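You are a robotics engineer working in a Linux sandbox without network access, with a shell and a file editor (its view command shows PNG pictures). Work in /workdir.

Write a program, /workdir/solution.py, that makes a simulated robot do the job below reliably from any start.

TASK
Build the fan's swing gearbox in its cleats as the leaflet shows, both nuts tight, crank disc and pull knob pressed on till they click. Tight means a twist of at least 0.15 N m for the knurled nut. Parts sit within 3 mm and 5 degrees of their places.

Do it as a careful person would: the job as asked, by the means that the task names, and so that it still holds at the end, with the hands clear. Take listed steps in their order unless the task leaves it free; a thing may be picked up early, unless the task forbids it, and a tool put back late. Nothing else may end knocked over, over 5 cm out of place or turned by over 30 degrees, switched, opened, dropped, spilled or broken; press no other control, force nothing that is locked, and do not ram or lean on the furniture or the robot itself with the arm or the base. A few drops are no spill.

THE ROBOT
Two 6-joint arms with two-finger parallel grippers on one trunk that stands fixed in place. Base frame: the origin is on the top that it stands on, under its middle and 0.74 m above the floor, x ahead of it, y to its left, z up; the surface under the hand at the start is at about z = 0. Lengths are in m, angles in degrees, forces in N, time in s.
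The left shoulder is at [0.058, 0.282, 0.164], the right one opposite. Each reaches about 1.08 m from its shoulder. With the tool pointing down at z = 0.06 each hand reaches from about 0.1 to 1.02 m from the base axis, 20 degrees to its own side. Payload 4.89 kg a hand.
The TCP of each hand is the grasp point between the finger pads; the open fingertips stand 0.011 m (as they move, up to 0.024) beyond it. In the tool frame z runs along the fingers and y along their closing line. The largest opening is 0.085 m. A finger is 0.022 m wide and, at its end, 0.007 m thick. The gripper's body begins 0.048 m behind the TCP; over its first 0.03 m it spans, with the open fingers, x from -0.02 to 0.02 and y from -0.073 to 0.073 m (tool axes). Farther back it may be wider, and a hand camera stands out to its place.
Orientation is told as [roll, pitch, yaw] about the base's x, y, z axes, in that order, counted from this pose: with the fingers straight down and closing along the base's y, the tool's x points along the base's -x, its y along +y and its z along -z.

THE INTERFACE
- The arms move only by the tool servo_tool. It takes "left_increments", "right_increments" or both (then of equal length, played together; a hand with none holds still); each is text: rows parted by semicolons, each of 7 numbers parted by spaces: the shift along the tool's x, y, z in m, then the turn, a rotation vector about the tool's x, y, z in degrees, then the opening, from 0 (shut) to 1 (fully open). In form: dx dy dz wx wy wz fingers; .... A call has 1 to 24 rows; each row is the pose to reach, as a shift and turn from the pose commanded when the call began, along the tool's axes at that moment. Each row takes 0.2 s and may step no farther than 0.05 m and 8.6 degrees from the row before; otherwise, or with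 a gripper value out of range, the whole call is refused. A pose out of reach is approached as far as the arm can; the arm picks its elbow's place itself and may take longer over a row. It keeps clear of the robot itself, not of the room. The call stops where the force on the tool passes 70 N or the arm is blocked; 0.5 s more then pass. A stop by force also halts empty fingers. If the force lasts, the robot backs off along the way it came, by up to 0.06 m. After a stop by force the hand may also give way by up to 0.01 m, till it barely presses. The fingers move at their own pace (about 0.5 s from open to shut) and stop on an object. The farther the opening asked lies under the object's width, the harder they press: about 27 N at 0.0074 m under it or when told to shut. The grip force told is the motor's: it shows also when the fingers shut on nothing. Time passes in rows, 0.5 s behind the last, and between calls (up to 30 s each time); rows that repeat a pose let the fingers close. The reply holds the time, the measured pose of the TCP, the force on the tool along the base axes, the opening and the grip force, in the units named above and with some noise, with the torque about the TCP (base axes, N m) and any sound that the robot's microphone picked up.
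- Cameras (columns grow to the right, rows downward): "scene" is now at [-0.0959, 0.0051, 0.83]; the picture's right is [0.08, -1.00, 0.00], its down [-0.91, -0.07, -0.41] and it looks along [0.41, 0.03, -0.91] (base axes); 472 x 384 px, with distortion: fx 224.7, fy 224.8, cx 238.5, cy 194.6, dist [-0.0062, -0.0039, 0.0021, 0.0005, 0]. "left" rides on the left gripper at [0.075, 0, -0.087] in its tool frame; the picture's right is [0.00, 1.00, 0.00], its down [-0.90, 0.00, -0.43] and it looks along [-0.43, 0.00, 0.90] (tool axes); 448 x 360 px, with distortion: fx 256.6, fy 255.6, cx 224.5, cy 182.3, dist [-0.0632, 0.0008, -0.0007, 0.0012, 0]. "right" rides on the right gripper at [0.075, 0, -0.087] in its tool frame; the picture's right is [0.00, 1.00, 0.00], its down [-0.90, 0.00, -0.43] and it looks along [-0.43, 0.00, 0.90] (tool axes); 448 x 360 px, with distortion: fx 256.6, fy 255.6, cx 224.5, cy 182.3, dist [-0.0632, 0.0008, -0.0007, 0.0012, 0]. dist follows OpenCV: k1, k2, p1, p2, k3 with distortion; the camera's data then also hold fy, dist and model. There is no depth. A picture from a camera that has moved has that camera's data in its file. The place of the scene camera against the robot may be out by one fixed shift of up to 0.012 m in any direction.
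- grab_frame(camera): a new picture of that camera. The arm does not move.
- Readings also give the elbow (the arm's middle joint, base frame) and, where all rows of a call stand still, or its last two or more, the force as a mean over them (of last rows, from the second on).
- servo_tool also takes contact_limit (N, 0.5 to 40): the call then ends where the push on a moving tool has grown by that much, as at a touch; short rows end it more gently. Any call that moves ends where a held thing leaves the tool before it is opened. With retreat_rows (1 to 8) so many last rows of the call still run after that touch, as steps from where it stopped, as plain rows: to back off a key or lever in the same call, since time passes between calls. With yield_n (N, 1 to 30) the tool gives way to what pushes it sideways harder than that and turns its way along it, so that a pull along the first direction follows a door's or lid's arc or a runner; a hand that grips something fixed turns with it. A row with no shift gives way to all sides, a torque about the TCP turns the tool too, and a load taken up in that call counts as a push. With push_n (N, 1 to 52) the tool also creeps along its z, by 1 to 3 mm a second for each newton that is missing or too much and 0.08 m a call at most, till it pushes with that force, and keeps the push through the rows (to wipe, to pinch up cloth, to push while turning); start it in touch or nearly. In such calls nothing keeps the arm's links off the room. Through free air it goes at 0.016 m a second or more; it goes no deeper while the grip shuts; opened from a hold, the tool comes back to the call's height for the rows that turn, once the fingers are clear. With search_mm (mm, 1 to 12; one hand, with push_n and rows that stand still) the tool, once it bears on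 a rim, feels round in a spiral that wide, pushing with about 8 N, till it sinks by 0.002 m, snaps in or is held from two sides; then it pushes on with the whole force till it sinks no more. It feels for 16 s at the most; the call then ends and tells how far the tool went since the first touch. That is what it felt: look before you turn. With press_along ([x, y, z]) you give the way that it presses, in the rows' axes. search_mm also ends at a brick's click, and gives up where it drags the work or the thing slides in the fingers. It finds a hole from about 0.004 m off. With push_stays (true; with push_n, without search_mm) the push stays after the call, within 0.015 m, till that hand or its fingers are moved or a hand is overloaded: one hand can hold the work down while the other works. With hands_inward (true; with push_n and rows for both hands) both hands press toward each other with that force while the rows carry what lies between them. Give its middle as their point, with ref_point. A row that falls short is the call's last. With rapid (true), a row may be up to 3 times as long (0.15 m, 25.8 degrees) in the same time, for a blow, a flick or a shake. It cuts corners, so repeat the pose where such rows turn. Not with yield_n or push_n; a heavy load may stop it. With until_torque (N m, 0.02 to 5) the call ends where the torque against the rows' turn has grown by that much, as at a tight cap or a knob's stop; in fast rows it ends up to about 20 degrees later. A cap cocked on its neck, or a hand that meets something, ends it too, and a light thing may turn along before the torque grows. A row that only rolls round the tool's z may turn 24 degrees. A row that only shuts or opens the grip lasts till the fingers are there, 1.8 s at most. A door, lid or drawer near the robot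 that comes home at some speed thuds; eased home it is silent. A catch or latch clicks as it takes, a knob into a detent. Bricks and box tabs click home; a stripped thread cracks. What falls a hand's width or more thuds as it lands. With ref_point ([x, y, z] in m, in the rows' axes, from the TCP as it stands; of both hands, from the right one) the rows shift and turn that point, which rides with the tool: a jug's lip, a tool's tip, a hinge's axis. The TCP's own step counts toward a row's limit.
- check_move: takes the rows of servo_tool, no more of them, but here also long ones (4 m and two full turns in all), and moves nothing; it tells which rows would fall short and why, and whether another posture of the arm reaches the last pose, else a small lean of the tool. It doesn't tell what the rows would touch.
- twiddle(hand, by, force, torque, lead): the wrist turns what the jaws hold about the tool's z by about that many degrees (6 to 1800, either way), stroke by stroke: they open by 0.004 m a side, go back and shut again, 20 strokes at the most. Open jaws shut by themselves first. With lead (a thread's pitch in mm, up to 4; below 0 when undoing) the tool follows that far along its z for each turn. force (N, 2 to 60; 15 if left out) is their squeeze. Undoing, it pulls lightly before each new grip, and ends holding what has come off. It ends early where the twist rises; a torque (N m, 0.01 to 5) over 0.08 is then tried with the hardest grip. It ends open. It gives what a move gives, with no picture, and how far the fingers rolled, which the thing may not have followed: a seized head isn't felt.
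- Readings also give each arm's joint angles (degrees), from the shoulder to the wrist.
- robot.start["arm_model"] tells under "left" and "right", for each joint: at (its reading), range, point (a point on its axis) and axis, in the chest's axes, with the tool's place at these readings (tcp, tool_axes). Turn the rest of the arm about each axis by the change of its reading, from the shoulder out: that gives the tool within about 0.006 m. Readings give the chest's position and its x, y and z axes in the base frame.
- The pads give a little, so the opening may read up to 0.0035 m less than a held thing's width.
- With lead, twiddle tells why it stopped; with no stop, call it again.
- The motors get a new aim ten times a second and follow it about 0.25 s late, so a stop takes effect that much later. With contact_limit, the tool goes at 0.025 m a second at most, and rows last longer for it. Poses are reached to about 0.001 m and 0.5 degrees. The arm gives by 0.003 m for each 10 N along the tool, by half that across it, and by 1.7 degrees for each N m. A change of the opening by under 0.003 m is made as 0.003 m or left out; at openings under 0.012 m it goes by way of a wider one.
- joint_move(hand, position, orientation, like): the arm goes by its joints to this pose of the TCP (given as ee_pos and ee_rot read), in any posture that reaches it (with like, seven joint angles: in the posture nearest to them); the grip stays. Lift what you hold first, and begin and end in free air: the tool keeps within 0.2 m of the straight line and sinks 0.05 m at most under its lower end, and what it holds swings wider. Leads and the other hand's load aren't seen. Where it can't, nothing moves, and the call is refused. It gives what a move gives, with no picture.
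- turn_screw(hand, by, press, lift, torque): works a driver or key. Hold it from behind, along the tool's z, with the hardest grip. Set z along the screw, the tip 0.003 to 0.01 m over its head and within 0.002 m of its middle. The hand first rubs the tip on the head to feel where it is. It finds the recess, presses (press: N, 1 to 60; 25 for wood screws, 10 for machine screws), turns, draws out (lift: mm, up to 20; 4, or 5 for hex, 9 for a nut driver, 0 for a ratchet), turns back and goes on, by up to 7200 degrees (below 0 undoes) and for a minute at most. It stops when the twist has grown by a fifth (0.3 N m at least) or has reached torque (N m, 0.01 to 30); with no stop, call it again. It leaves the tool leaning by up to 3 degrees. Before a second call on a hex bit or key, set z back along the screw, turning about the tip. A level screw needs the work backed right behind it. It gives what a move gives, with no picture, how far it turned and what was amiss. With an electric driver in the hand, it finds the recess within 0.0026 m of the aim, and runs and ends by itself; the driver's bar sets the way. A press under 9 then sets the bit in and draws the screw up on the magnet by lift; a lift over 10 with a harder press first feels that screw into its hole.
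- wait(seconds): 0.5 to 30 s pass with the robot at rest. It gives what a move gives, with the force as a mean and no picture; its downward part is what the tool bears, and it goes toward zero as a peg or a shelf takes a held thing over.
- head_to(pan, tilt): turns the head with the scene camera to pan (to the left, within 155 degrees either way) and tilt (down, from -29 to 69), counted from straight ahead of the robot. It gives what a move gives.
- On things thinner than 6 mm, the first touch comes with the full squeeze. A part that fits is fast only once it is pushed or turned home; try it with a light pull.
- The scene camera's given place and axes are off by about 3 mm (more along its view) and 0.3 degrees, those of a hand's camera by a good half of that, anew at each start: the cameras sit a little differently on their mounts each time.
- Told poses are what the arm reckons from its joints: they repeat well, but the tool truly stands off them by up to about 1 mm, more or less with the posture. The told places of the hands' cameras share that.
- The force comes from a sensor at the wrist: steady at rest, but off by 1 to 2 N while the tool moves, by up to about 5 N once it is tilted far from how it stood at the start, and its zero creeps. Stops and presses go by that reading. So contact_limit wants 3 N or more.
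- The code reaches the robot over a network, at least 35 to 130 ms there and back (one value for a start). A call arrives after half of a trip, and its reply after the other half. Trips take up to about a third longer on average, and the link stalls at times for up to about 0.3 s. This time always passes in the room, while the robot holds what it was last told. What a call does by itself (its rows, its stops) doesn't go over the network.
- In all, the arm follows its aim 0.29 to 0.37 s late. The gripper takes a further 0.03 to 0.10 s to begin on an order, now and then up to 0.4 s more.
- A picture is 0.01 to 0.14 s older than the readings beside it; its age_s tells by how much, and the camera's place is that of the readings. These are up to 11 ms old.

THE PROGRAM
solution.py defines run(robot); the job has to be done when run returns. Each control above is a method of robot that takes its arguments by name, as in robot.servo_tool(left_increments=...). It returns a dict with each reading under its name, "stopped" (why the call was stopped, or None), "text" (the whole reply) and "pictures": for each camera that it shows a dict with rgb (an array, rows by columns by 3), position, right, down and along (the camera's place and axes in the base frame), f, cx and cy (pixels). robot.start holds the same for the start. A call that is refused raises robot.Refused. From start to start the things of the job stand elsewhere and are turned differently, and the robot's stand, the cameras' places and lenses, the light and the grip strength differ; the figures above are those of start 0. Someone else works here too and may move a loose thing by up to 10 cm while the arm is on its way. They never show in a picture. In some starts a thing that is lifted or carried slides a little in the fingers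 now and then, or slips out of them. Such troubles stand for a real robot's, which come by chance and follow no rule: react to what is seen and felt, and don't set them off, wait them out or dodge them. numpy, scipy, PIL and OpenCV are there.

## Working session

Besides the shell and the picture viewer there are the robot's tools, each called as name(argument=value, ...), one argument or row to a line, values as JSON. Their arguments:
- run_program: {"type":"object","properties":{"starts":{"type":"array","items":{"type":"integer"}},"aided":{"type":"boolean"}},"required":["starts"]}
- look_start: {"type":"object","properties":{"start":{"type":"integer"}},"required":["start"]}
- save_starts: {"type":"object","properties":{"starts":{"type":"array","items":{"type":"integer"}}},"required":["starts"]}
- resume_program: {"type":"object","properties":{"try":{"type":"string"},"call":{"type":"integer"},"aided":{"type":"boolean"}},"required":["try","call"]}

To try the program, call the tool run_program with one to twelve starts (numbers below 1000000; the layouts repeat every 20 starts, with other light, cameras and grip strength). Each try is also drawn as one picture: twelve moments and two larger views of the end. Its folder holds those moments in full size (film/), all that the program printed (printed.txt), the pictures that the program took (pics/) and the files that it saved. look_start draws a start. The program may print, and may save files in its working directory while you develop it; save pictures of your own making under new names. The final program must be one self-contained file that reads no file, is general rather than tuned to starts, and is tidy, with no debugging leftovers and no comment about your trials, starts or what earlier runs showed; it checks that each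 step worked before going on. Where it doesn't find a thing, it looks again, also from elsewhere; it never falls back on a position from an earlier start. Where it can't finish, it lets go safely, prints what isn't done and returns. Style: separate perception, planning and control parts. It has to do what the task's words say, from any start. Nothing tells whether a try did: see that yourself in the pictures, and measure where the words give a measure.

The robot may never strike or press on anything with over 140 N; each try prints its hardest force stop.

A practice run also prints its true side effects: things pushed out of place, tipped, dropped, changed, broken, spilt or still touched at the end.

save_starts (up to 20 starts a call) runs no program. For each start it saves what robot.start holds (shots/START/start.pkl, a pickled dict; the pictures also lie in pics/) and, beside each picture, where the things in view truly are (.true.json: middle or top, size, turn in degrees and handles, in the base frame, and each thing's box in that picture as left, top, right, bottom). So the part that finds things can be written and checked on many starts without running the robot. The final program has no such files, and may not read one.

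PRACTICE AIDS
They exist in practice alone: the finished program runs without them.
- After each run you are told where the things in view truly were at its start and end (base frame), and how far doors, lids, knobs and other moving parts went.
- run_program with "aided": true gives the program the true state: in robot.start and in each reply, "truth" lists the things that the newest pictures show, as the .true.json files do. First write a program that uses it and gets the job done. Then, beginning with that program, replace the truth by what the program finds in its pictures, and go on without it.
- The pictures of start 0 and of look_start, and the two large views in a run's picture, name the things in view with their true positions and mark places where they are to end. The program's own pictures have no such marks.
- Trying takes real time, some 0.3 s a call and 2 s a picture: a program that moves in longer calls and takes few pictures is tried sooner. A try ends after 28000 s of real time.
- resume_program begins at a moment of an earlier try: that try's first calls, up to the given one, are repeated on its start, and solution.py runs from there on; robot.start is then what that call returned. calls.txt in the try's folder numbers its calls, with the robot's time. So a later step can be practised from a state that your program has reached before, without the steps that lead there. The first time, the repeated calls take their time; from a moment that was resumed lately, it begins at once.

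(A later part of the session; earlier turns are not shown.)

```bash
cd /workdir; cat dev/src/6_job.py
```

```text
# ======================================================================================================================
# The job
# ======================================================================================================================

NUT_PITCH = 0.8
NUT_TORQUE = 0.25   # N m aimed at
NUT_TIGHT = 0.19    # N m that will do, with a margin over what is asked
MAX_SLIDE = 2.2     # in the fingers, beyond which a part is set down and taken anew
TRIES = 10
FEELING = [(0, 0), (0, 0), (1, 0), (-1, 0), (0, 1), (0, -1), (2, 1), (-2, -1), (-1, 2), (1, -2), (2, -1), (-2, 1)]


class Builder:
    """Works through the leaflet, one arm at a time; the other waits over its end of the board."""

    def __init__(self, robot):
        self.arms = [Arm(robot, "left"), Arm(robot, "right")]
        self.arm = None
        self.bench = None
        self.frames = {}    # for each arm, where it reckons the cleats to be
        self.held = None    # the load of the working arm
        self.done = []

    # ---- Getting about

    @property
    def floor(self):
        return self.bench.top + HEADROOM

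    def route(self, goal):
        """A way to the goal, over everything, that the arm can go; None if there is none."""
        arm, hanging = self.arm, hand(round(min(self.arm.width, FULLY_OPEN))).corners
        if self.held:
            hanging = np.vstack([hanging, self.held.pose(self.held.shape.corners)])
        for way in routes(arm.aim, goal, hanging, self.floor):
            if all(self.bench.has_room(pose, arm.links.elbow(pose)) for pose in way[1:]) and arm.reaches(*way):
                return way
        return None

    def travel(self, goal):
        way = self.route(goal)
        return way is not None and not self.arm.move(*way)

    def open_to(self, opening):
        """Sets the empty fingers, high enough for their tips, which come forward as they close."""
        too_low = self.floor - self.arm.aim(hand(round(opening)).corners)[:, 2].min()
        if too_low > 2:
            self.arm.rise(too_low, step=20)
        self.arm.set_fingers(opening)

    def park(self):
        side = self.bench.cleats.pose.p[1] + self.arm.sign * 300
        if not any(self.travel(Pose(tool_axes(0), np.array([x, side, 300.0]))) for x in (430, 480, 380)):
            raise Unfinished(f"the {self.arm.side} arm cannot get out of the way")

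    def use(self, arm):
        if arm is not self.arm:
            if self.arm:
                self.park()
            self.arm = arm
            self.bench.shift_to(self.frames.get(arm, self.bench.cleats.pose))

    @property
    def other_arm(self):
        return self.arms[self.arm is self.arms[0]]

    def arms_for(self, place):
        """Both arms, first the one on whose side a place lies."""
        return self.arms if place[1] > self.bench.case.pose.p[1] else self.arms[::-1]

    # ---- Looking

    def look(self):
        return self.arm.look(self.bench.spots(8))

    def look_at(self, target, yaws, distance=55, leans=(0, 15, 30)):
        """Pictures of a target from those of the yaws that the arm can reach."""
        if self.arm.opening < FULLY_OPEN:
            self.arm.set_fingers(FULLY_OPEN)
        yaws = sorted(yaws, reverse=tool_yaw(self.arm.aim) > 0)
        return [self.look() for yaw in yaws
                if any(self.travel(pose) for pose in view_poses(target, yaw, distance, self.floor, leans))]

    def survey(self, distance=170):
        """Pictures of the working arm's half of the board."""
        frame, views = self.bench.cleats.pose, []
        toward = self.arm.sign * np.sign(frame.R[1, 0])
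        for x, y, yaw in ((70, 50, 0), (100, 160, -30), (210, 140, 40), (225, 45, 0), (160, 40, -60)):
            views += self.look_at(frame([toward * x, y, 0]), [yaw * self.arm.sign], distance, (8, 20, 30))
        return views

    def find_bench(self):
        """Looks down from high up, farther and farther out, till the case shows."""
        table, views = grid(placed(z=20), (150, 600), (-280, 280), 8), []
        for arm in self.arms:
            arm.set_fingers(FULLY_OPEN)
        for x, y in ((300, 220), (450, 130), (300, 60), (520, 300)):
            for arm in self.arms:
                aside = Pose(tool_axes(0), np.array([430, arm.sign * 290, max(320, arm.pose.p[2])]))
                if arm.reaches(aside):
                    arm.move(aside)
            for arm in self.arms:
                aside, pose = arm.aim, Pose(tool_axes(0, (0, 15, 0)), np.array([x, arm.sign * y, 310.0]))
                if arm.reaches(pose) and not arm.move(pose):
                    views.append(arm.look(table))
                    arm.move(aside)
            pose = find_case(views) if views else None
            if pose:
                return Bench(pose)
        raise Unfinished("the case was not found")

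    def feel_board(self):
        """The board's height, by a touch of the shut fingers on a bare spot."""
        arm, bench = self.arm, self.bench
        self.open_to(0)
        for spot in free_spots(bench, bench.case.pose([0, 0, 0]) + [60, arm.sign * 30, 0], 15):
            if self.travel(Pose(tool_axes(0), spot + (fingertip(0) + 40) * UP)):
                touched = arm.descend(34, 5, step=3) or arm.descend(12, 4, step=0.7)
                height = arm.pose.p[2] - fingertip(0)
                arm.rise(70, step=20)
                if touched and abs(height - bench.level) < 3:
                    return height
        raise Unfinished("the board is not where it seemed")

    def prepare(self):
        """Finds the case and the parts, and calibrates each arm with its camera."""
        self.bench = bench = self.find_bench()
        for arm in self.arms[::-1]:
            self.use(arm)
            views = self.look_at(bench.case.pose([0, 0, 15]), (-70, 0, 70), 90)
            views += self.look_at(bench.case.pose([0, 0, 15]), (0,), 105, (22,))
            bench.shift_to(calibrate(views, bench.case.pose))
            wide = self.survey()
            bench.shift_to(calibrate(views + wide, bench.case.pose))
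            bench.discover(wide)
            self.frames[arm] = calibrate(views + wide, bench.case.pose, self.feel_board())
            bench.shift_to(self.frames[arm])

    def measure(self, step, arm):
        """Measures a loose part from close by, and notes what has moved around it. None if the arm gets no view."""
        self.use(arm)
        views = self.look_at(self.bench.loose[step].centre, (-50, 0, 50))
        if len(views) < 2:
            return None
        found = self.bench.confirm(views, step) is not None
        self.bench.discover(views)
        return found and step in self.bench.loose

    def locate(self, step):
        """Finds and measures the step's part, searching ever more closely if it is not where it was."""
        bench, surveys = self.bench, 0
        if bench.is_lost(step):
            place = np.array([*bench.dropped[step][:2], bench.level + 15])
            self.use(self.arms_for(place)[0])
            bench.discover(self.look_at(place, (-75, -25, 25, 75)) or [self.look()], step)
        for _ in range(16):
            if step in bench.loose:
                near, far = self.arms_for(bench.loose[step].centre)
                found = self.measure(step, near)
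                if found or (found is None and self.measure(step, far)):
                    return
            elif surveys < 6:
                if surveys % 2:
                    self.use(self.other_arm)
                if surveys == 2:
                    bench.dropped.setdefault(step, bench.seat(step).p)
                bench.discover(self.survey((170, 140, 115)[surveys // 2]), step if surveys >= 2 else None)
                surveys += 1
        raise Unfinished(f"the {step.part.name} was not found")

    def shows_seated(self, step, proud, yaws):
        """Looks at the case and notes where the step's part is. True if on its seat, or at most `proud` over it."""
        bench = self.bench
        views = self.look_at(bench.case.pose([0, 0, 25]), yaws)
        if not views:
            raise Unfinished("the case cannot be looked at")
        bench.loose.pop(step, None)
        bench.fitted.pop(step, None)
        bench.follow_case(views)
        body, seat = bench.on_seat(views, step), bench.seat(step)
        if body is None:
            bench.dropped.setdefault(step, seat.p)
            return False
        shift, angle = body.pose.off(seat.at_height(min(body.pose.p[2], seat.p[2] + proud)))
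        right = shift < 2.2 and angle < 4.5
        (bench.fitted if right else bench.loose)[step] = body
        return right

    def sits(self, step, proud=0.0):
        """Whether the part is seen on its seat, at a first look or at a second one from other sides."""
        return any(self.shows_seated(step, proud, yaws) for yaws in ((-50, 0, 50), (-80, -25, 25, 80)))

    # ---- Handling

    def first_in_reach(self, grasps):
        """The first of the grasps whose pick and put the working arm reaches."""
        known = {}

        def in_reach(pose):
            key = tuple(np.round([*pose.p / 10, *pose.R[:2].ravel() * 10]))
            if key not in known:
                known[key] = self.route(pose) is not None
            return known[key]

        return next((grasp for grasp in grasps if in_reach(grasp.pick) and in_reach(grasp.put)), None)

    def holds(self):
        return self.held.grip.fits(self.arm.width)

    def let_go(self, opening):
        self.arm.set_fingers(opening)
        self.held = None
        self.arm.rise(12, step=3)
        self.arm.rise(max(0, self.floor + fingertip(0) - self.arm.pose.p[2]), step=20)

    def still_there(self, step):
        """A last look from over the part, since it may have been moved while the arm was on its way."""
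        views, known = [self.look()], self.bench.loose[step]
        others = self.bench.bodies(without=known)
        body = Body(known.shape, known.pose)
        fit(views, [body], (1, 1, 0.1, 0, 0, 1), others)
        return edge_support(views, body, others) > 0.3 and gap(body.pose.p, known.pose.p) < 2.5 \
            and not has_gone(views, step.part, known)

    def take(self, step, grasp, wary=True):
        """Takes the part and lifts it. False if it was not there to be taken, or did not stay in the fingers."""
        arm, bench, body, grip = self.arm, self.bench, self.bench.loose[step], grasp.grip
        opening = grip.width + grasp.spare
        self.open_to(opening)
        near = backed_off(grasp.pick)
        above = near.shifted(max(1, self.floor - near(hand(round(opening)).corners)[:, 2].min()) * UP)
        if not self.travel(above) or (wary and not self.still_there(step)):
            return False
        touched = arm.move(near, backed_off(grasp.pick, 1), step=3, contact_limit=6)
        if touched or not arm.settle(grasp.pick, grasp.hold.p):
            bench.missed.append(grasp.pick)
            arm.move(near, step=5)
            self.let_go(opening)
            return False
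        hold = arm.pose.inverse() @ body.pose
        arm.set_fingers(grip.width - 9)
        if not grip.fits(arm.width):
            bench.missed.append(grasp.pick)
            self.let_go(max(arm.width + RELEASE_SPARE, opening))
            return False
        if grip.across is not None:  # Flat faces square up between the pads.
            hold = Pose(grasp.hold.R, hold.p)
        self.held = Load(self.look(), step, grip, hold.shifted([0, -hold(grip.pads)[1], 0]))
        del bench.loose[step]
        bench.dropped.pop(step, None)
        return not arm.rise(12, step=3) and not arm.move(arm.aim.shifted(15 * UP)) and self.holds()

    def holds_well(self):
        """Whether the part still sits in the fingers about as it was gripped."""
        return self.holds() and self.held.follow(self.look()) and np.linalg.norm(self.held.slid) < MAX_SLIDE

    def lower(self, step, goal):
        """Lowers the held part onto its seat, feeling round where it does not go in at once."""
        arm, part = self.arm, step.part
        rest = goal.shifted(part.proud * UP)
        over = part.lead - part.proud + 3
        if not self.holds_well() or not self.travel(rest.shifted((over + 8) * UP) @ self.held.pose.inverse()):
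            return False
        for x, y in FEELING:
            if not self.holds_well():
                return False
            hold = self.held.pose
            arm.settle(rest.shifted([x, y, over]) @ hold.inverse(), hold.p)
            unloaded = arm.force[2]
            arm.descend(over + 1.5, part.push, step=0.7 if over < 22 else 1.5)
            left = arm.pose(hold.p)[2] - rest.p[2]
            if left < 1.3 and arm.force[2] - unloaded < part.push:
                return self.holds()
            arm.move(arm.aim.at_height(arm.pose.p[2] + over + 2 - left), step=3)
        return False

    def set_down(self, step, goal):
        """Sets the held part down on the board by touch."""
        arm, hold = self.arm, self.held.pose
        if not self.travel(goal.shifted(25 * UP) @ hold.inverse()) or not self.holds():
            return False
        arm.descend(15, 5, step=3) or arm.descend(18, 4)
        self.bench.loose[step] = Body(step.part.shape, goal)
        if arm.aim.tilt < 150 or not goal.upright:  # Let go like that, it may well topple.
            self.bench.dropped[step] = goal.p
        self.let_go(self.held.grip.width + PICK_SPARE)
        return True

    def put_aside(self, step):
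        """Frees the hand, or notes where the part has left it."""
        arm, bench, shape = self.arm, self.bench, step.part.shape
        if self.held and self.holds():
            pose = arm.pose @ self.held.pose
            axes = turn(z=pose.yaw) if pose.tilt < 40 else pose.R
            spots = free_spots(bench, pose.p + [80, arm.sign * 40, 0], shape.radius)
            if any(self.holds() and self.set_down(step, placed(*spot) @ shape.resting(axes)) for spot in spots):
                return
            if self.holds():
                raise Unfinished(f"there is no place to set the {step.part.name} down")
        if self.held:
            bench.dropped[step] = (arm.pose @ self.held.pose)(shape.centre)
            self.let_go(max(arm.width, self.held.grip.width) + RELEASE_SPARE)

    def move_away(self, step, side):
        """Moves a loose part to a free spot on one side of the case. False if the working arm has no way to do so."""
        bench, body = self.bench, self.bench.loose[step]
        spots = free_spots(bench, bench.case.pose.p + [90, side * 70, 0], body.shape.radius, without=body)
        spots = [spot for spot in spots if self.arms_for(spot)[0].sign == side][:3]
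        grasp = self.first_in_reach(moving_grasps(bench, step, spots)) if spots else None
        if grasp and not (self.take(step, grasp) and self.set_down(step, grasp.goal)):
            self.put_aside(step)
        return grasp is not None

    def rearrange(self, step):
        """Makes way for a part that cannot go straight to its seat: moves it to a free spot, or else a neighbour."""
        bench, arm, place = self.bench, self.arm, self.bench.loose[step].centre
        seated = Body(step.part.shape, bench.seat(step))
        side = arm.sign if any(self.route(pose) for pose, _ in holding_poses(seated, step.part.grip)) else -arm.sign
        if self.move_away(step, side):
            return
        near = sorted((gap(body.centre, place) - body.shape.radius, LEAFLET.index(other))
                      for other, body in bench.loose.items() if other is not step)
        options = [(LEAFLET[index], arm) for distance, index in near if distance < 50]
        for other, mover in options + [(step, self.other_arm)]:
            if other in bench.loose and self.measure(other, mover) and self.move_away(other, side):
                if bench.is_lost(other):
                    self.locate(other)
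                return
        if step in bench.loose:
            raise Unfinished(f"the {step.part.name} cannot be taken where it lies")

    # ---- Fastening

    def tighten(self, step):
        """Runs a nut down till it stops against the torque; one that binds early is backed off and started anew."""
        arm, part, seat = self.arm, step.part, self.bench.seat(step)
        width, proud = part.grip.width, self.bench.fitted[step].pose.p[2] - seat.p[2]
        self.open_to(width + PICK_SPARE)
        nut = self.bench.fitted[step]
        grasps = sorted(picks(self.bench, nut, part.grip, holding_poses(nut, part.grip)), key=lambda pick: pick.cost)
        pose = next((grasp.pick for grasp in grasps if self.travel(grasp.pick.shifted(25 * UP))), None)
        tight = False
        if pose and not arm.descend(24, 6, step=3):
            for _ in range(8):
                arm.settle(Pose(pose.R, seat(part.grip.pads) + (proud + fingertip(width) - part.grip.depth) * UP))
                rolled, twist = arm.twiddle(1080, NUT_PITCH, NUT_TORQUE)
                proud = max(0.0, proud - rolled / 360 * NUT_PITCH)
                tight = twist >= NUT_TIGHT
                if tight and proud < 2.5:
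                    break
                if tight:
                    arm.twiddle(-(part.proud - proud) / NUT_PITCH * 360 - 90, -NUT_PITCH, 2 * NUT_TORQUE)
                    arm.set_fingers(width + PICK_SPARE)
                    proud, tight = part.proud, False
        self.let_go(width + PICK_SPARE)
        return tight

    def press(self, most):
        """Presses down by short steps till a part clicks, or the push reaches `most`."""
        arm, unloaded = self.arm, self.arm.force[2]
        for _ in range(int(most / 5) + 3):
            if arm.clicked or arm.force[2] - unloaded > most:
                break
            arm.move(arm.aim.shifted(-2 * UP), step=1)
        arm.move(arm.aim.at_height(arm.pose.p[2]), step=2)

    def press_on_top(self, step):
        """Presses a part home with the shut fingertips, beside the crank pin where there is one."""
        arm = self.arm
        top = self.bench.seat(step)([-4, 0, 13.8] if step.part is CRANK_DISC else [0, 0, 30])
        self.open_to(0)
        if self.travel(Pose(tool_axes(wrapped(self.bench.case.pose.yaw + 90, 180)), top + (fingertip(0) + 12) * UP)):
            if arm.descend(14, 5):
                self.press(40)
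            arm.rise(30)
        return arm.clicked

    # ---- The steps

    def bring(self, step, wary):
        """One try at bringing a measured part to its seat. A snap fit is pressed before the fingers let it go."""
        part = step.part
        grasp = self.first_in_reach(fitting_grasps(self.bench, step))
        if grasp is None:
            self.rearrange(step)
        elif self.take(step, grasp, wary) and self.lower(step, grasp.goal):
            if part.fastening == "snap":
                self.press(22)
            self.bench.loose[step] = Body(part.shape, self.bench.seat(step))
            self.let_go(part.grip.width + RELEASE_SPARE)
        else:
            self.put_aside(step)

    def seat_part(self, step):
        """Brings the part to its seat, again and again till it is seen to sit there."""
        bench, part = self.bench, step.part
        for attempt in range(TRIES):
            if not bench.is_near_seat(step):
                self.locate(step)
            self.arm.clicked = False
            self.bring(step, wary=attempt < TRIES / 2)
            if (bench.is_near_seat(step) or bench.is_lost(step)) and self.sits(step, part.proud):
                return
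            if self.arm.clicked and part.fastening == "snap":
                raise Unfinished(f"the {part.name} has clicked but does not sit right")
        raise Unfinished(f"the {part.name} would not go on")

    def fasten(self, step):
        """Makes a seated part fast, if it is one that is and has not clicked yet."""
        part = step.part
        if not part.fastening or (part.fastening == "snap" and self.arm.clicked):
            return
        make_fast = self.tighten if part.fastening == "thread" else self.press_on_top
        if not any(make_fast(step) for _ in range(3)):
            raise Unfinished(f"the {part.name} could not be made fast")
        if not self.sits(step):
            raise Unfinished(f"the {part.name} is fast but does not sit right")

    def build(self):
        self.prepare()
        for step in LEAFLET:
            self.seat_part(step)
            self.fasten(step)
            self.done.append(step)
            print(f"{step.part.name}: fitted")

    def withdraw(self):
        """Leaves the hands empty and clear of the work."""
        if self.held:
            self.put_aside(self.held.step)
        if self.arm:
            self.park()


def run(robot):
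    builder = Builder(robot)
    for stage in (builder.build, builder.withdraw):
        try:
            stage()
        except (Unfinished, robot.Refused) as trouble:
            print(f"Stopped: {trouble}.")
    left = [step.part.name for step in LEAFLET if step not in builder.done]
    print("Not done: " + ", ".join(left) + "." if left else "The gearbox is built.")
```

```bash
cd /workdir; cat dev/wrap.py dev/inject_case.py dev/off.py dev/cases.py dev/story.py dev/odd.py dev/ed.py dev/build.sh; ls runs | tail -20
```

```text
# ---- development wrapper (logs pictures and truth)
import pickle as _pk, time as _tm
np.set_printoptions(precision=1,suppress=True,linewidth=200)
_L=open('log.txt','w')
def _say(*a): print('%4.0f v%03d'%(_R.last['t'],_R.n-1),*a,file=_L,flush=True)
def _bs():
    b=_B.bench; f=lambda x:x and (x.pose.R,x.pose.p)
    return b and dict(cleats=f(b.cleats),case=f(b.case),cradle=f(b.cradle),loose={LEAFLET.index(k):f(v) for k,v in b.loose.items()},fitted={LEAFLET.index(k):f(v) for k,v in b.fitted.items()})
class _Log:
    def __init__(s,r): s._r=r; s.start=r.start; s.Refused=r.Refused; s.n=0; s.last=r.start; s.truth=[]; s.calls=0; _pk.dump(r.start,open('start.pkl','wb'))
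    def __getattr__(s,name):
        f=getattr(s._r,name)
        def call(**kw):
            s.calls+=1
            rep=f(**kw)
            if name=='grab_frame':
                c=kw['camera']; s.truth=rep.get('truth') or []
                _pk.dump({'pic':rep['pictures'][c],'side':c,'pos':s.last[c+'_ee_pos'],'rot':s.last[c+'_ee_rot'],'w':s.last[c+'_gripper_width'],'truth':s.truth,'t':s.last['t'],'call':s.calls,'mount':[(a.camera.mount.R,a.camera.mount.p) for a in _B.arms if a.side==c][0],'bench':_bs(),'held':_B.held and (_B.held.pose.R,_B.held.pose.p)},open('v%03d.pkl'%s.n,'wb')); s.n+=1
            elif 'left_ee_pos' in rep:
                s.last=rep
                ex=[l[:150] for l in rep['text'].split('\n') if not l.startswith(('t:','left','right','chest','head','strokes')) and 'changed by as much as was asked' not in l]
                if ex: _say('   >>',name,s.calls,ex)
            return rep
        return call
def _tr(name,near):
    T=[t for t in _R.truth if name in t['name']]
    if not T: return ''
    t=min(T,key=lambda t:np.hypot(*(np.array(t['centre'][:2])*1000-near[:2])))
    return ' TRUE %s z%d yaw %d tilt %d'%([round(v*1000) for v in t['centre'][:2]],round(t['foot_top_z'][0]*1000),t['yaw'],t['tilt'])
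def _ps(p): return '%s yaw %.1f tilt %.1f'%(p.p,p.yaw,p.tilt)
def _hook(owner,name,after):
    f=owner[name] if isinstance(owner,dict) else getattr(owner,name)
    def g(*a,**k):
        r=f(*a,**k); after(r,*a,**k); return r
    if isinstance(owner,dict): owner[name]=g
    else: setattr(owner,name,g)
def _q(views,b,col,others): return 'e%.2f c%.2f b%.2f'%(edge_support(views,b,others),colour_share(views,col,b.pose(b.shape.core)[None])[0],bare_share(views,b.surroundings()[None])[0])
_hook(globals(),'calibrate',lambda r,v,*a:len(a)>1 and _say('calib',_ps(r),'was z %.1f'%a[0].p[2],(v[0].camera.told.inverse()@v[0].camera.mount).p,len(v)))
_known={}
def _disc(r,s,v):
    global _known
    now={st.part.name.split()[-1]+str(LEAFLET.index(st)):b for st,b in s.loose.items()}
    new={k:b.pose.p[:2].round().astype(int).tolist()+([round(b.pose.tilt)] if b.pose.tilt>5 else []) for k,b in now.items() if _known.get(k) is not b}; gone=[k for k in _known if k not in now]
    if new or gone or len(v)>3: _say('discover',new,'gone',gone)
_d0=Bench.discover
def _d(s,v,lost=None):
    global _known; _known={st.part.name.split()[-1]+str(LEAFLET.index(st)):b for st,b in s.loose.items()}; _d0(s,v,lost); _disc(None,s,v)
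Bench.discover=_d
def _sk(r,s,g):
    for b in r: _say('  perched',s.part.name,b.centre,'tilt %.0f yaw %.0f e%.2f m%.2f merit %.2f'%(b.pose.tilt,b.pose.yaw,s.support(b),s.match(b),s.merit(b,True)),s.can_perch(b),_tr(s.part.name,b.centre))
_hook(Seeker,'perched',_sk)
_hook(Bench,'confirm',lambda r,s,v,st:_say('confirm',st.part.name,len(v),r and _ps(r.pose)+' '+_q(v,r,st.part.colour,s.bodies())+_tr(st.part.name,r.pose.p)))
_hook(Bench,'on_seat',lambda r,s,v,st:_say('misfit',st.part.name,r and '%s %.1fdeg e%.2f c%.2f'%((s.seat(st).inverse()@r.pose).p,r.pose.off(s.seat(st))[1],edge_support(v,r,s.bodies()),colour_share(v,st.part.colour,r.core[None])[0]),'case',(s.cleats.pose.inverse()@s.case.pose).p[:2],'%.1f'%wrapped(s.case.pose.yaw-s.cleats.pose.yaw,180),_tr(st.part.name,s.seat(st).p)))
def _fo(r,s,v):
    p,w=s.contrasts(v,s.slid[None]); w=(w&s.shown)[0]
    _say('  slid',r,'%.2f'%(np.linalg.norm(s.slid)*np.sign(s.slid[2])),'m%.2f'%np.corrcoef(p[0,w],s.pattern[0,w])[0,1],'est',_ps(v.tool@s.pose),_tr(s.step.part.name,v.tool.p))
_hook(Load,'follow',_fo)
_hook(Load,'__init__',lambda r,s,v,st,g,h:_say('  load d',s.gripped.p-h.p,rotation_vector(s.gripped.R@h.R.T),'e%.2f'%edge_support([v],Body(s.shape,v.tool@s.gripped)),'est',_ps(v.tool@s.pose),_tr(st.part.name,v.tool.p)))
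_hook(Builder,'take',lambda r,s,st,g,w=0:_say('take',r,st.part.name,'yaw %.0f -> %.0f'%(tool_yaw(g.pick),tool_yaw(g.put)),'lean %.0f -> %.0f'%(180-g.pick.tilt,180-g.put.tilt),'hold',g.hold.p,'grip %g/%g sp %g cost %.1f'%(g.grip.width,g.grip.height,g.spare,g.cost),'w %.1f'%s.arm.width,'call',_R.calls))
_hook(Arm,'descend',lambda r,s,d,l,step=1:l>=8 and _B.held and _say('  descend',r,'foot',(_B.bench.case.pose.inverse()@s.pose@_B.held.pose).p,'F',s.force))
for _n in('lower','rearrange','put_aside','press_on_top','tighten','still_there','set_down'): _hook(Builder,_n,lambda r,s,*a,_n=_n:(r is not True or _n=='press_on_top') and _say(_n,r,'call',_R.calls))
_hook(Builder,'fasten',lambda r,s,st:_say('built',st.part.name,'call',_R.calls))
_init=Builder.__init__
def _i(s,r):
    global _B; _B=s; _init(s,r)
Builder.__init__=_i
_run=run
def run(robot):
    global _R; _R=_Log(robot); t=_tm.time(); c=_tm.process_time()
    import io,contextlib
    out=io.StringIO()
    with contextlib.redirect_stdout(out): _run(_R)
    _say(out.getvalue().replace(': fitted\n',', ')); print(out.getvalue().split('fitted\n')[-1],'real %.0f cpu %.0f'%(_tm.time()-t,_tm.process_time()-c))

# ---- development only: drops parts over the case on purpose
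_F={(0.53, 0.303): 11, (0.565, 0.329): 14, (0.528, 0.325): 15, (0.499, 0.257): 17, (0.583, 0.404): 5, (0.591, 0.277): 4, (0.659, 0.38): 9, (0.507, 0.458): 3, (0.624, 0.282): 10, (0.502, 0.25): 12, (0.411, 0.522): 1, (0.576, 0.404): 2, (0.6, 0.298): 18, (0.561, 0.267): 13, (0.665, 0.366): 7, (0.512, 0.229): 19, (0.507, 0.239): 6, (0.51, 0.233): 16, (0.533, 0.291): 8}
_K0={2:0,3:1,5:2,6:3,7:4,8:5,9:6,10:7,11:8,12:9,14:10,15:11}
_done=set(); _rng=np.random.default_rng()
_lower=Builder.lower
def _inj(s,st,goal):
    k=_F.get(tuple(round(float(x),3) for x in _R.start['left_ee_pos'][:2]),0); i=LEAFLET.index(st)
    if i not in _done and i>=_K0.get(k,0):
        _done.add(i); a=s.arm; way=s.route(goal.shifted((st.part.lead+11)*UP)@s.held.pose.inverse())
        a.move(way[0]); w=a.width; D=gap(way[0].p,way[-2].p); left=_rng.uniform(3,65); 
        end=way[-2].shifted([*_rng.normal(0,1.5,2),0]); u=unit(end.p-way[0].p)
        mid=Pose(end.R,end.p-u*min(D-5,max(0,left-22)))
        poses=between(way[0],mid,35); n=len(poses); poses+=[end,end,end] if left>22 else [end]*3
        if left<=22: n-= left>11
        rows=a.rows(poses); key=list(rows)[0]; R=rows[key].split(';')
        R=R[:n]+[r.rsplit(' ',1)[0]+' %.3f'%min(1,(w+10)/85) for r in R[n:]]
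        try: a.read(a.robot.servo_tool(**{key:';'.join(R)})); a.aim=a.pose; a.opening=min(85,w+10)
        except a.robot.Refused as e: _say('refused',e)
        _say('INJECTED',st.part.name,'%.0f of %.0f'%(left,D))
    return _lower(s,st,goal)
Builder.lower=_inj
import sys,pickle,glob,cv2,numpy as np
np.set_printoptions(precision=2,suppress=True,linewidth=200)
import os
src=''.join(open(f).read() for f in sorted(glob.glob('/workdir/dev/src/*.py')))
exec(compile(src,'src','exec'))
def load(run,pat='v*'):
    st=pickle.load(open(run+'/start.pkl','rb'))
    cams={s:Camera(st['pictures'][s],tool_pose(st,s)) for s in('left','right')}
    out=[]
    for f in sorted(glob.glob(run+'/'+pat+'.pkl')):
        d=pickle.load(open(f,'rb')); v=View(d['pic'],cams[d['side']],np.array(d['pos'])*1000,d['w']*1000,grid(placed(z=24),(150,480),(-250,280),6)); v.d=d; v.name=os.path.basename(f)[:-4]; v.side=d['side']; out.append(v)
    return out
SH={'worm shaft':WORM,'bearing block':BLOCK,'large crank gear':GEAR,'pinion spindle':SPINDLE,'worm wheel':WHEEL,'clutch ring':RING,'gearbox cover':COVER,'knurled nut':NUT,'crank disc':DISC,'pull knob':KNOB,'gear case':CASE}
def truths(v):
    return [(t['name'],Body(SH[t['name']],placed(t['centre'][0]*1000,t['centre'][1]*1000,t['foot_top_z'][0]*1000,t['yaw']))) for t in v.d['truth'] if t['name'] in SH]
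def draw(v,bodies,sc=5,pad=8,full=False):
    pts=[v.pixels(b.pose(b.shape.outline(b.pose.inverse()(v.pose.p))[:,:3])) for b in bodies]
    uv=np.vstack(pts); lo=np.clip(uv.min(0)-pad,0,[440,350]).astype(int); hi=np.clip(uv.max(0)+pad,lo+5,[448,360]).astype(int)
    if full: lo=np.array([0,0]); hi=np.array([448,360])
    rgb=v.d['pic']['rgb'].copy(); rgb[v.clear==0,0]=np.minimum(255,rgb[v.clear==0,0].astype(int)+50)
    im=cv2.resize(rgb[lo[1]:hi[1],lo[0]:hi[0],::-1].copy(),None,fx=sc,fy=sc,interpolation=cv2.INTER_CUBIC)
    for a,b in((uv-lo+.5)*sc-.5): cv2.circle(im,(int(round(a)),int(round(b))),1 if sc>3 else 0,(0,255,0),-1)
    return im[::-1,::-1]
def sheet(ims,W=1800,out='/tmp/a.png'):
    rows=[[]];w=0
    for i in ims:
        i=i[:,:W]
        if w+i.shape[1]>W: rows.append([]);w=0
        rows[-1].append(i);w+=i.shape[1]
    o=[]
    for r in rows:
        h=max(i.shape[0] for i in r); x=np.hstack([np.pad(i,((0,h-i.shape[0]),(0,0),(0,0))) for i in r]); o.append(np.pad(x,((0,0),(0,W-x.shape[1]),(0,0))))
    cv2.imwrite(out,np.vstack(o))

import re,copy
PARTS={('gearbox cover' if s.part.name=='cover' else s.part.name):s.part for s in LEAFLET}
def views_at(run,last,n):
    V=[]
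    for k in range(last-n+1,last+1): V+=load(run,'v%03d'%k)
    for v in V: v.camera=V[-1].camera
    V[-1].camera.mount=Pose(*V[-1].d['mount'])
    return V
def all_truth(V):
    T={}
    for v in V:
        for n,b in truths(v): T[n,tuple(np.round(b.pose.p[:2]/8))]=(n,b)
    out=[]
    for n,b in T.values():
        if not any(n==m and gap(b.pose.p,o.pose.p)<4 for m,o in out): out.append((n,b))
    return out
def events(run,word):
    for l in open(run+'/log.txt'):
        m=re.match(r'\s*\d+ v(\d+) +'+word+r' (.*)',l)
        if m: yield int(m.group(1)),m.group(2)
def fixed(run):
    c=[x for _,x in events(run,'calib')][-1]; v=[float(x) for x in re.findall(r'-?[\d.]+',c)[:4]]
    return placed(*v)
def mk(fx,others):
    b=Bench(fx); b.bodies=lambda without=None:others; return b
exec(open('/workdir/dev/off.py').read())
import time
def bench_at(run,last,step):
    """bench from the log and the truth at a view"""
    V=views_at(run,last,1); side=V[0].side
    cal=[x for _,x in events(run,'calib')]; c=cal[0 if side=='right' else 1]; fx=placed(*[float(x) for x in re.findall(r'-?[\d.]+',c)[:4]])
    b=Bench(fx); n=len([1 for k,_ in events(run,'built') if k<=last])
    for st in LEAFLET[:n]: b.fitted[st]=Body(st.part.shape,b.seat(st))
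    b.cradle=Body(CRADLE,fx@placed(-120,-15,0))
    known={}
    for l in open(run+'/log.txt'):
        m=re.match(r'\s*\d+ v(\d+) +discover (\{.*\}) gone',l)
        if m and int(m.group(1))<=last: known.update(eval(m.group(2)))
    for k,p in known.items():
        st=LEAFLET[int(re.sub(r'\D','',k))]
        if st not in b.fitted and st is not step: b.loose[st]=Body(st.part.shape,placed(p[0],p[1],fx.p[2],fx.yaw))
    return b,LEAFLET[n]
CASES=[('022_start2',31,0,(226,142)),('023_start1',274,10,(249,56)),('023_start7',31,0,(235,37)),('023_start11',31,0,(225,40)),('023_start15',31,0,(244,52)),('024_start8',31,0,(238,62)),('027_start13',119,7,(235,-35)),('027_start4',49,1,(279,35)),('021_start17',42,1,(263,111))]
import sys,re
for run in sys.argv[1:]:
    print('==',run[5:]); on=False; last=''; k=0
    for l in open(run+'/log.txt'):
        l=re.sub(r' +',' ',l.strip()); 
        if 'INJECTED' in l or 'left the tool' in l: on=True; k=0
        if not on: continue
        if re.search(r'INJECTED|left the tool|perched|confirm|take |built|Stopped|set_down|stopped in|misfit(?!.*None)',l):
            l=re.sub(r'^\d+ ','',l); l=re.sub(r' call \d+| hold \[.*?\]| case \[.*?\] \S+| c0\.\d\d b\S+','',l)
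            if 'Stopped' in l: l='Stopped'+l.split('Stopped')[1]
            k+=1
            if k<=int(9) or 'Stopped' in l or 'built' in l: print(' ',l[:135])
        if 'built' in l: on=False
import sys,re,numpy as np
# prints only the unusual lines of logs
for run in sys.argv[1:]:
    print('==',run); nd=0
    for l in open(run+'/log.txt'):
        l=l.rstrip(); v=[float(x) for m in re.findall(r'\[([-\d. e]+)\]',l) for x in m.split()]
        e=re.search(r' e(\d\.\d\d)',l); e=float(e.group(1)) if e else 1
        if 'load d' in l: odd=max(map(abs,v[:3]))>1.0 or max(map(abs,v[3:6]))>3 or e<0.45
        elif ' slid ' in l:
            m=re.search(r'slid (\S+) (\S+) m(\S+)',l); odd=m.group(1)!='True' or abs(float(m.group(2)))>0.7 or not float(m.group(3))>0.35
            t=re.search(r'TRUE.* z(\d+)',l); odd|=bool(t) and abs(float(t.group(1))-v[2])>2
        elif 'misfit knurled' in l and 'None' not in l and np.hypot(*v[:2])<1.3 and 4<v[2]<6 and e>.5: odd=False
        elif 'misfit' in l: odd='None' in l or np.linalg.norm(v[:3])>1.3 or e<0.48 or float(re.search(r'([\d.]+)deg',l).group(1))>3.3
        elif 'confirm' in l: odd='None' in l or e<0.48 or float(re.search(r' c([\d.]+)',l).group(1))<0.42 or float(re.search(r' b([\d.]+)',l).group(1))<0.6
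        elif 'descend' in l: nd+=1; odd='True' in l or nd>1 or v[-1]>9
        elif 'take' in l: nd=0; odd='take True' not in l
        elif 'discover' in l: odd=int(l[6:9] if l[5]=='v' else 99)>19
        elif 'calib' in l: odd=False
        elif '>>' in l: odd=not re.search(r"\['fingers rolled: (9\d\d|10\d\d).0'\]|\['heard: snap'\]|\d\.0', 'stopped: the twist at the wrist rose to the torque asked",l)
        elif 'built' in l or not l: odd=False
        else: odd=True
        if odd: print(l[:200])
def sub(p,*pairs):
    p='/workdir/dev/src/'+p+'.py'; s=open(p).read()
    for a,b in pairs:
        assert s.count(a)==1,(p,a,s.count(a))
        s=s.replace(a,b)
    open(p,'w').write(s)
def block(p,start,end,new):
    p='/workdir/dev/src/'+p+'.py'; s=open(p).read(); i=s.index(start); j=s.index(end,i) if end else len(s)
    open(p,'w').write(s[:i]+new+s[j:])
cd /workdir; if [ "$1" = clean ]; then cat dev/src/*.py > solution.py; else cat dev/src/*.py dev/wrap.py > solution.py; fi; python -m py_compile solution.py && (python -m pyflakes solution.py 2>/dev/null | head -5; true)
024_start9
025_start4
026_start4
027_start13
027_start2
027_start3
027_start4
027_start9
028_start10
028_start11
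028_start12
028_start14
028_start15
028_start2
028_start3
028_start5
028_start6
028_start7
028_start8
028_start9
```

```bash
cd /workdir; python dev/story.py runs/028_start{9,10,11,12,14,15}; echo; grep -n "" runs/028_start10/log.txt | tail -30 | cut -c1-220
```

```text
== 028_start9
  v084 INJECTED clutch ring 32 of 249
  v095 perched clutch ring [ 354.5 -238.3 57.5] tilt 49 yaw -113 e0.00 m1.00 merit 0.00 False TRUE [239, -6] z48 yaw 99 tilt 169
  v098 perched clutch ring [211.4 -22.9 38.7] tilt 86 yaw 42 e0.00 m1.00 merit 0.00 False TRUE [239, -6] z48 yaw 99 tilt 169
  v098 confirm clutch ring 3 None
  v113 perched clutch ring [238.8 -5.7 52.9] tilt 12 yaw -45 e0.78 m1.78 merit 2.07 True TRUE [239, -6] z48 yaw 99 tilt 169
  v116 perched clutch ring [239.3 -5.4 53.9] tilt 13 yaw -34 e0.78 m1.78 merit 2.16 True TRUE [239, -6] z48 yaw 99 tilt 169
  v116 confirm clutch ring 3 [239.5 -4.5 50. ] yaw -34.1 tilt 13.2 e0.78 TRUE [239, -6] z48 yaw 99 tilt 169
  v119 perched clutch ring [239.8 -4.9 54.6] tilt 13 yaw -23 e0.73 m1.73 merit 2.10 True TRUE [239, -6] z48 yaw 99 tilt 169
  v119 confirm clutch ring 3 [239.9 -4. 50.7] yaw -23.1 tilt 12.9 e0.73 TRUE [239, -6] z48 yaw 99 tilt 169
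  Stopped: the clutch ring cannot be taken where it lies.
== 028_start10
  v101 INJECTED cover 7 of 168
  v112 perched cover [262.2 -66.9 61.9] tilt 25 yaw -93 e0.77 m2.23 merit 2.63 True TRUE [262, -67] z23 yaw -96 tilt 25
  v115 perched cover [262.8 -67.2 62. ] tilt 25 yaw -93 e0.79 m2.26 merit 2.60 True TRUE [262, -67] z23 yaw -96 tilt 25
  v115 confirm cover 3 [257.7 -63.5 48.5] yaw -93.1 tilt 24.9 e0.79 TRUE [262, -67] z23 yaw -96 tilt 25
  v117 take True cover yaw 88 -> 90 lean 23 -> 4 grip 58/25 sp 12 cost 4.0 w 58.0
  v120 confirm cover 3 [ 379.8 -105.6 24.5] yaw -90.0 tilt 0.0 e0.89 TRUE [379, -106] z24 yaw -90 tilt 0
  v122 take True cover yaw -90 -> -90 lean 0 -> 0 grip 58/18 sp 12 cost 1.5 w 58.0
  v127 misfit cover [0.1 0.3 0.8] 0.1deg e0.76 c0.74 TRUE [242, -35] z36 yaw -90 tilt 0
  v127 built cover
  v132 INJECTED knurled nut 47 of 197
  v143 perched knurled nut [ 247.3 -108.2 39.6] tilt 1 yaw 25 e0.84 m2.15 merit 2.47 True TRUE [247, -108] z33 yaw -89 tilt 0
  v146 perched knurled nut [ 247.3 -108.2 39.5] tilt 2 yaw 32 e0.80 m2.15 merit 2.45 True TRUE [247, -108] z33 yaw -89 tilt 0
  v146 confirm knurled nut 3 [ 247.1 -108.3 33. ] yaw 32.3 tilt 2.1 e0.80 TRUE [247, -108] z33 yaw -89 tilt 0
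  v148 take True knurled nut yaw -75 -> -75 lean 2 -> 0 grip 22.7/8 sp 12 cost 4.6 w 22.8
  v153 misfit knurled nut [-0.1 -0.2 5.3] 0.9deg e0.79 c0.83 TRUE [242, -90] z71 yaw -89 tilt 0
  v156 misfit knurled nut [-0.1 -0. 0.1] 0.7deg e0.81 c0.84 TRUE [242, -90] z66 yaw -123 tilt 0
  v156 built knurled nut
  v166 INJECTED knurled nut 53 of 157
  v177 perched knurled nut [264.8 -15.7 72.8] tilt 2 yaw 138 e0.80 m2.14 merit 2.52 True TRUE [265, -16] z66 yaw -90 tilt 0
  v180 perched knurled nut [264.8 -15.4 72.9] tilt 2 yaw 175 e0.83 m2.12 merit 2.48 True TRUE [265, -16] z66 yaw -90 tilt 0
  v180 confirm knurled nut 3 [264.6 -15.6 66.4] yaw 175.2 tilt 2.1 e0.83 TRUE [265, -16] z66 yaw -90 tilt 0
  v182 take True knurled nut yaw 0 -> -0 lean 2 -> 1 grip 22.7/8 sp 12 cost 1.9 w 23.2
  v187 misfit knurled nut [-0.2 -0.3 5.2] 0.8deg e0.76 c0.62 TRUE [242, 20] z71 yaw -90 tilt 0
  Stopped: row 1 steps farther than a row can; nothing moved.
  Stopped: the left arm cannot get out of the way.
== 028_start11
  v105 INJECTED knurled nut 35 of 197
  v116 perched knurled nut [ 247. -123.4 27. ] tilt 3 yaw 171 e0.75 m2.12 merit 0.00 False TRUE [246, -124] z24 yaw 90 tilt 180
  v119 perched knurled nut [ 246.6 -123.1 31.3] tilt 175 yaw -29 e0.85 m2.23 merit 2.53 True TRUE [246, -124] z24 yaw 90 tilt 180
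  v119 confirm knurled nut 3 [ 246.8 -123.1 37.5] yaw -135.0 tilt 180.0 e0.79 TRUE [246, -124] z24 yaw 90 tilt 180
  v122 confirm crank disc 3 [ 218. -159.8 24.4] yaw -90.5 tilt 0.0 e0.77 TRUE [217, -160] z24 yaw -90 tilt 0
  v124 take True crank disc yaw 15 -> 15 lean 0 -> 0 grip 29.4/11 sp 12 cost 0.2 w 30.1
  v127 perched knurled nut [ 246.7 -123.2 31.4] tilt 174 yaw -6 e0.86 m2.24 merit 2.56 True TRUE [246, -124] z24 yaw 90 tilt 180
  v127 confirm knurled nut 3 [ 246.1 -123.4 37.8] yaw -5.7 tilt 174.4 e0.86 TRUE [246, -124] z24 yaw 90 tilt 180
  v130 perched knurled nut [ 245.7 -123.1 31. ] tilt 173 yaw -35 e0.82 m2.19 merit 2.52 True TRUE [246, -124] z24 yaw 90 tilt 180
  Stopped: the knurled nut cannot be taken where it lies.
== 028_start12
  v122 INJECTED knurled nut 60 of 158
  v133 perched knurled nut [268.6 -23.6 72.4] tilt 2 yaw 157 e0.83 m2.19 merit 2.56 True TRUE [269, -23] z66 yaw -90 tilt 0
  v136 perched knurled nut [268.6 -23.4 72.3] tilt 3 yaw 123 e0.84 m2.17 merit 2.52 True TRUE [269, -23] z66 yaw -90 tilt 0
  v136 confirm knurled nut 3 [268.3 -23.5 65.8] yaw 123.5 tilt 2.6 e0.84 TRUE [269, -23] z66 yaw -90 tilt 0
  v138 take True knurled nut yaw -0 -> -0 lean 0 -> 3 grip 22.7/8 sp 12 cost 1.7 w 23.1
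  v143 misfit knurled nut [0.3 0.1 5. ] 0.5deg e0.77 c0.62 TRUE [242, 20] z71 yaw -89 tilt 0
  v146 misfit knurled nut [0.2 0.1 0.2] 0.7deg e0.79 c0.62 TRUE [242, 20] z66 yaw -118 tilt 0
  v146 built knurled nut
  v151 INJECTED crank disc 46 of 109
  v162 perched crank disc [194.9 -99.9 32.4] tilt 162 yaw -75 e0.76 m2.04 merit 0.00 False TRUE [196, -100] z16 yaw -34 tilt 161
  v165 perched crank disc [195.8 -99.9 29.4] tilt 19 yaw 2 e0.72 m2.09 merit 0.00 False TRUE [196, -100] z16 yaw -34 tilt 161
  v165 confirm crank disc 3 [192.5 -97.9 41.5] yaw -75.8 tilt 162.1 e0.69 TRUE [196, -100] z16 yaw -34 tilt 161
  v168 perched crank disc [195.8 -99.6 35.7] tilt 166 yaw 5 e0.43 m1.74 merit 0.00 True TRUE [196, -100] z16 yaw -34 tilt 161
  v168 confirm crank disc 3 [192.4 -97.6 41.8] yaw 58.3 tilt 160.9 e0.77 TRUE [196, -100] z16 yaw -34 tilt 161
  Stopped: the crank disc cannot be taken where it lies.
== 028_start14
  v138 INJECTED crank disc 19 of 109
  v149 perched crank disc [234.4 -89.9 90.3] tilt 3 yaw -91 e0.69 m1.88 merit 2.29 True TRUE [234, -90] z79 yaw -88 tilt 0
  v152 perched crank disc [234.6 -89.8 89.5] tilt 3 yaw -91 e0.70 m1.85 merit 2.22 True TRUE [234, -90] z79 yaw -88 tilt 0
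  v152 confirm crank disc 3 [234.1 -90. 79. ] yaw -91.4 tilt 3.1 e0.70 TRUE [234, -90] z79 yaw -88 tilt 0
  v154 take True crank disc yaw 60 -> 61 lean 2 -> 2 grip 29.4/11 sp 12 cost 1.2 w 30.0
  v159 misfit crank disc [-0.4 -0.5 0. ] 2.8deg e0.64 c0.67 TRUE [242, -53] z66 yaw -86 tilt 0
  v159 built crank disc
  v164 INJECTED pull knob 42 of 196
  v175 perched pull knob [247.3 -3.1 75.9] tilt 6 yaw 105 e0.13 m1.04 merit 0.00 True TRUE [239, -51] z80 yaw -90 tilt 0
  v178 perched pull knob [242.9 -57.1 99.7] tilt 47 yaw 174 e0.37 m1.64 merit 0.00 True TRUE [239, -51] z80 yaw -90 tilt 0
  v178 confirm pull knob 3 None
  v181 perched pull knob [222.5 32.3 79.2] tilt 119 yaw -28 e0.39 m1.32 merit 0.00 True TRUE [174, -57] z18 yaw -86 tilt 78
  v181 confirm pull knob 3 None
  v184 perched pull knob [174.6 -55.9 33.3] tilt 79 yaw -114 e0.55 m1.44 merit 0.00 False TRUE [174, -57] z18 yaw -86 tilt 78
  v184 confirm pull knob 3 None
  v187 perched pull knob [175.7 -57.5 33.4] tilt 106 yaw 25 e0.40 m1.26 merit 0.00 False TRUE [174, -57] z18 yaw -86 tilt 78
  Stopped: the pull knob cannot be taken where it lies.
== 028_start15
  v065 >> servo_tool 289 ['stopped in row 5 (left hand): the held thing left the tool; the commanded pose is now the measured one']
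  v076 perched pinion spindle [239.9 -76.8 85.5] tilt 78 yaw -114 e0.60 m1.59 merit 0.00 True TRUE [307, 115] z19 yaw -19 tilt 94
  v079 perched pinion spindle [251. 14.9 55.7] tilt 27 yaw 145 e0.56 m1.56 merit 0.00 True TRUE [307, 115] z19 yaw -19 tilt 94
  v079 confirm pinion spindle 3 [316.3 138.9 32.1] yaw -111.7 tilt 95.5 e0.69 TRUE [307, 115] z19 yaw -19 tilt 94
  v081 take True pinion spindle yaw 68 -> 90 lean 20 -> 76 grip 6/24 sp 12 cost 5.6 w 5.9
  v084 perched pinion spindle [218.7 -38.4 50. ] tilt 75 yaw 49 e0.85 m1.85 merit 0.00 True TRUE [338, 32] z24 yaw -30 tilt 0
  v084 confirm pinion spindle 3 [338.1 31.7 24.3] yaw 0.0 tilt 0.0 e0.71 TRUE [338, 32] z24 yaw -30 tilt 0
  v086 take True pinion spindle yaw 0 -> -0 lean 0 -> 0 grip 6/38 sp 12 cost 0.7 w 5.9
  v091 misfit pinion spindle [ 0.4 -0.3 0.7] 0.5deg e0.74 c0.72 TRUE [242, -25] z29 yaw -30 tilt 0
  v091 built pinion spindle
  v167 INJECTED pull knob 14 of 196
  v178 perched pull knob [253.2 -1.5 77.6] tilt 60 yaw -12 e0.12 m1.12 merit 0.00 True TRUE [147, 32] z-6 yaw -111 tilt 81
  v181 perched pull knob [247.2 -2.2 87.4] tilt 51 yaw -35 e0.18 m1.18 merit 0.00 True TRUE [147, 32] z-6 yaw -111 tilt 81
  v181 confirm pull knob 3 None
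  v184 perched pull knob [229.3 -3.7 76.5] tilt 58 yaw 112 e0.22 m1.22 merit 0.00 True TRUE [147, 32] z-6 yaw -111 tilt 81
  v184 confirm pull knob 3 None
  v187 perched pull knob [243.7 0.7 83.6] tilt 119 yaw 5 e0.16 m1.16 merit 0.00 True TRUE [147, 32] z-6 yaw -111 tilt 81
  v187 confirm pull knob 3 None
  v195 perched pull knob [231.9 2.9 70.6] tilt 101 yaw -172 e0.16 m1.16 merit 0.00 True TRUE [147, 32] z-6 yaw -111 tilt 81
  Stopped: the pull knob was not found.

109:1020 v153    >> twiddle 675 ['fingers rolled: 162.0', 'stopped: the twist at the wrist rose to the torque asked for']
110:1032 v156 misfit knurled nut [-0.1 -0.   0.1] 0.7deg e0.81 c0.84 case [ 0.2 -0.5] -0.1  TRUE [242, -90] z66 yaw -123 tilt 0
111:1032 v156 built knurled nut call 688
112:1041 v159 confirm knurled nut 3 [ 207.4 -284.9   24. ] yaw 0.0 tilt 0.0 e0.83 c0.84 b0.99 TRUE [207, -285] z24 yaw -90 tilt 0
113:1068 v161   load d [ 0.1 -0.   0. ] [0. 0. 0.] e0.75 est [ 207.3 -285.    24.1] yaw 0.1 tilt 0.1  TRUE [207, -285] z24 yaw -90 tilt 0
114:1070 v161 take True knurled nut yaw -0 -> -0 lean 15 -> 15 hold [-2.1  0.  27.6] grip 22.7/8 sp 12 cost 1.5 w 22.8 call 999
115:1082 v161 rearrange None call 1006
116:1091 v164 confirm knurled nut 3 [ 325.  -112.4   24.1] yaw 0.0 tilt 0.0 e0.84 c0.78 b0.99 TRUE [325, -113] z24 yaw -90 tilt 0
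117:1104 v166   load d [-0.3 -0.   0. ] [-0.  0.  0.] e0.79 est [ 325.3 -112.5   24.1] yaw 0.0 tilt 0.1  TRUE [325, -112] z24 yaw -90 tilt 2
118:1107 v166 take True knurled nut yaw 0 -> 0 lean 0 -> 0 hold [ 0.   0.  27.8] grip 22.7/8 sp 12 cost 0.8 w 23.2 call 1029
119:1110 v166 INJECTED knurled nut 53 of 157
120:1110 v166 lower False call 1032
121:1113 v166 put_aside None call 1035
122:1123 v169 misfit knurled nut None case [ 0.4 -0.6] -0.0  TRUE [265, -16] z66 yaw -90 tilt 0
123:1134 v173 misfit knurled nut None case [ 0.3 -0.6] -0.1  TRUE [265, -16] z66 yaw -90 tilt 0
124:1149 v177   perched knurled nut [264.8 -15.7  72.8] tilt 2 yaw 138 e0.80 m2.14 merit 2.52 True  TRUE [265, -16] z66 yaw -90 tilt 0
125:1149 v177 discover {'nut9': [265, -16]} gone []
126:1175 v180   perched knurled nut [264.8 -15.4  72.9] tilt 2 yaw 175 e0.83 m2.12 merit 2.48 True  TRUE [265, -16] z66 yaw -90 tilt 0
127:1175 v180 confirm knurled nut 3 [264.6 -15.6  66.4] yaw 175.2 tilt 2.1 e0.83 c0.73 b0.46 TRUE [265, -16] z66 yaw -90 tilt 0
128:1197 v182   load d [ 0.1 -0.  -0. ] [-0.1  0.   0. ] e0.80 est [264.6 -15.3  66.4] yaw 175.2 tilt 2.0  TRUE [265, -15] z66 yaw -90 tilt 0
129:1199 v182 take True knurled nut yaw 0 -> -0 lean 2 -> 1 hold [ 0.2  0.  27.8] grip 22.7/8 sp 12 cost 1.9 w 23.2 call 1094
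130:1199 v183   slid True 0.00 m0.90 est [264.6 -15.2  93.1] yaw 175.2 tilt 2.0  TRUE [265, -15] z93 yaw -90 tilt 0
131:1201 v184   slid True 0.00 m0.82 est [241.2  20.5  86.5] yaw 175.2 tilt 0.3  TRUE [241, 20] z85 yaw -90 tilt 2
132:1207 v184   descend False foot [-54.9  -0.1  47.1] F [-0.8  1.7  2.7]
133:1220 v187 misfit knurled nut [-0.2 -0.3  5.2] 0.8deg e0.76 c0.62 case [ 0.6 -0.4] -0.1  TRUE [242, 20] z71 yaw -90 tilt 0
134:1291 v187    >> twiddle 1121 ['fingers rolled: 1080.0']
135:1293 v187 worm shaft, bearing block, bearing block, large crank gear, pinion spindle, worm wheel, clutch ring, cover, knurled nut, Stopped: row 1 steps farther than a row can; nothing moved.
136:Stopped: the left arm cannot get out of the way.
137:Not done: knurled nut, crank disc, pull knob.
138:
```

```bash
cd /workdir; tail -22 runs/028_start10/calls.txt | cut -c1-330; ls runs/028_start10 | grep -v "^v" ; cat runs/028_start10/printed.txt | tail
```

```text
1110 1217.2 s servo_tool
1111 1217.2 s grab_frame
1112 1217.3 s check_move
1113 1219.9 s servo_tool
1114 1220.0 s grab_frame
1115 1221.0 s servo_tool
1116 1222.3 s servo_tool
1117 1222.6 s check_move
1118 1225.2 s servo_tool
1119 1227.7 s servo_tool
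1120 1228.8 s servo_tool
1121 1291.1 s twiddle
1122 1293.2 s servo_tool
1123 1293.3 s check_move
1124 1293.3 s check_move
1125 1293.4 s check_move
1126 1293.4 s check_move
1127 1293.5 s check_move
1128 1293.5 s check_move
1129 1293.5 s check_move
1130 1293.6 s check_move
1131 1293.6 s check_move
calls.txt
film
film.png
log.txt
pics
printed.txt
solution.py
start.pkl
Stopped: row 1 steps farther than a row can; nothing moved.
Stopped: the left arm cannot get out of the way.
Not done: knurled nut, crank disc, pull knob.
 real 1592 cpu 177
```

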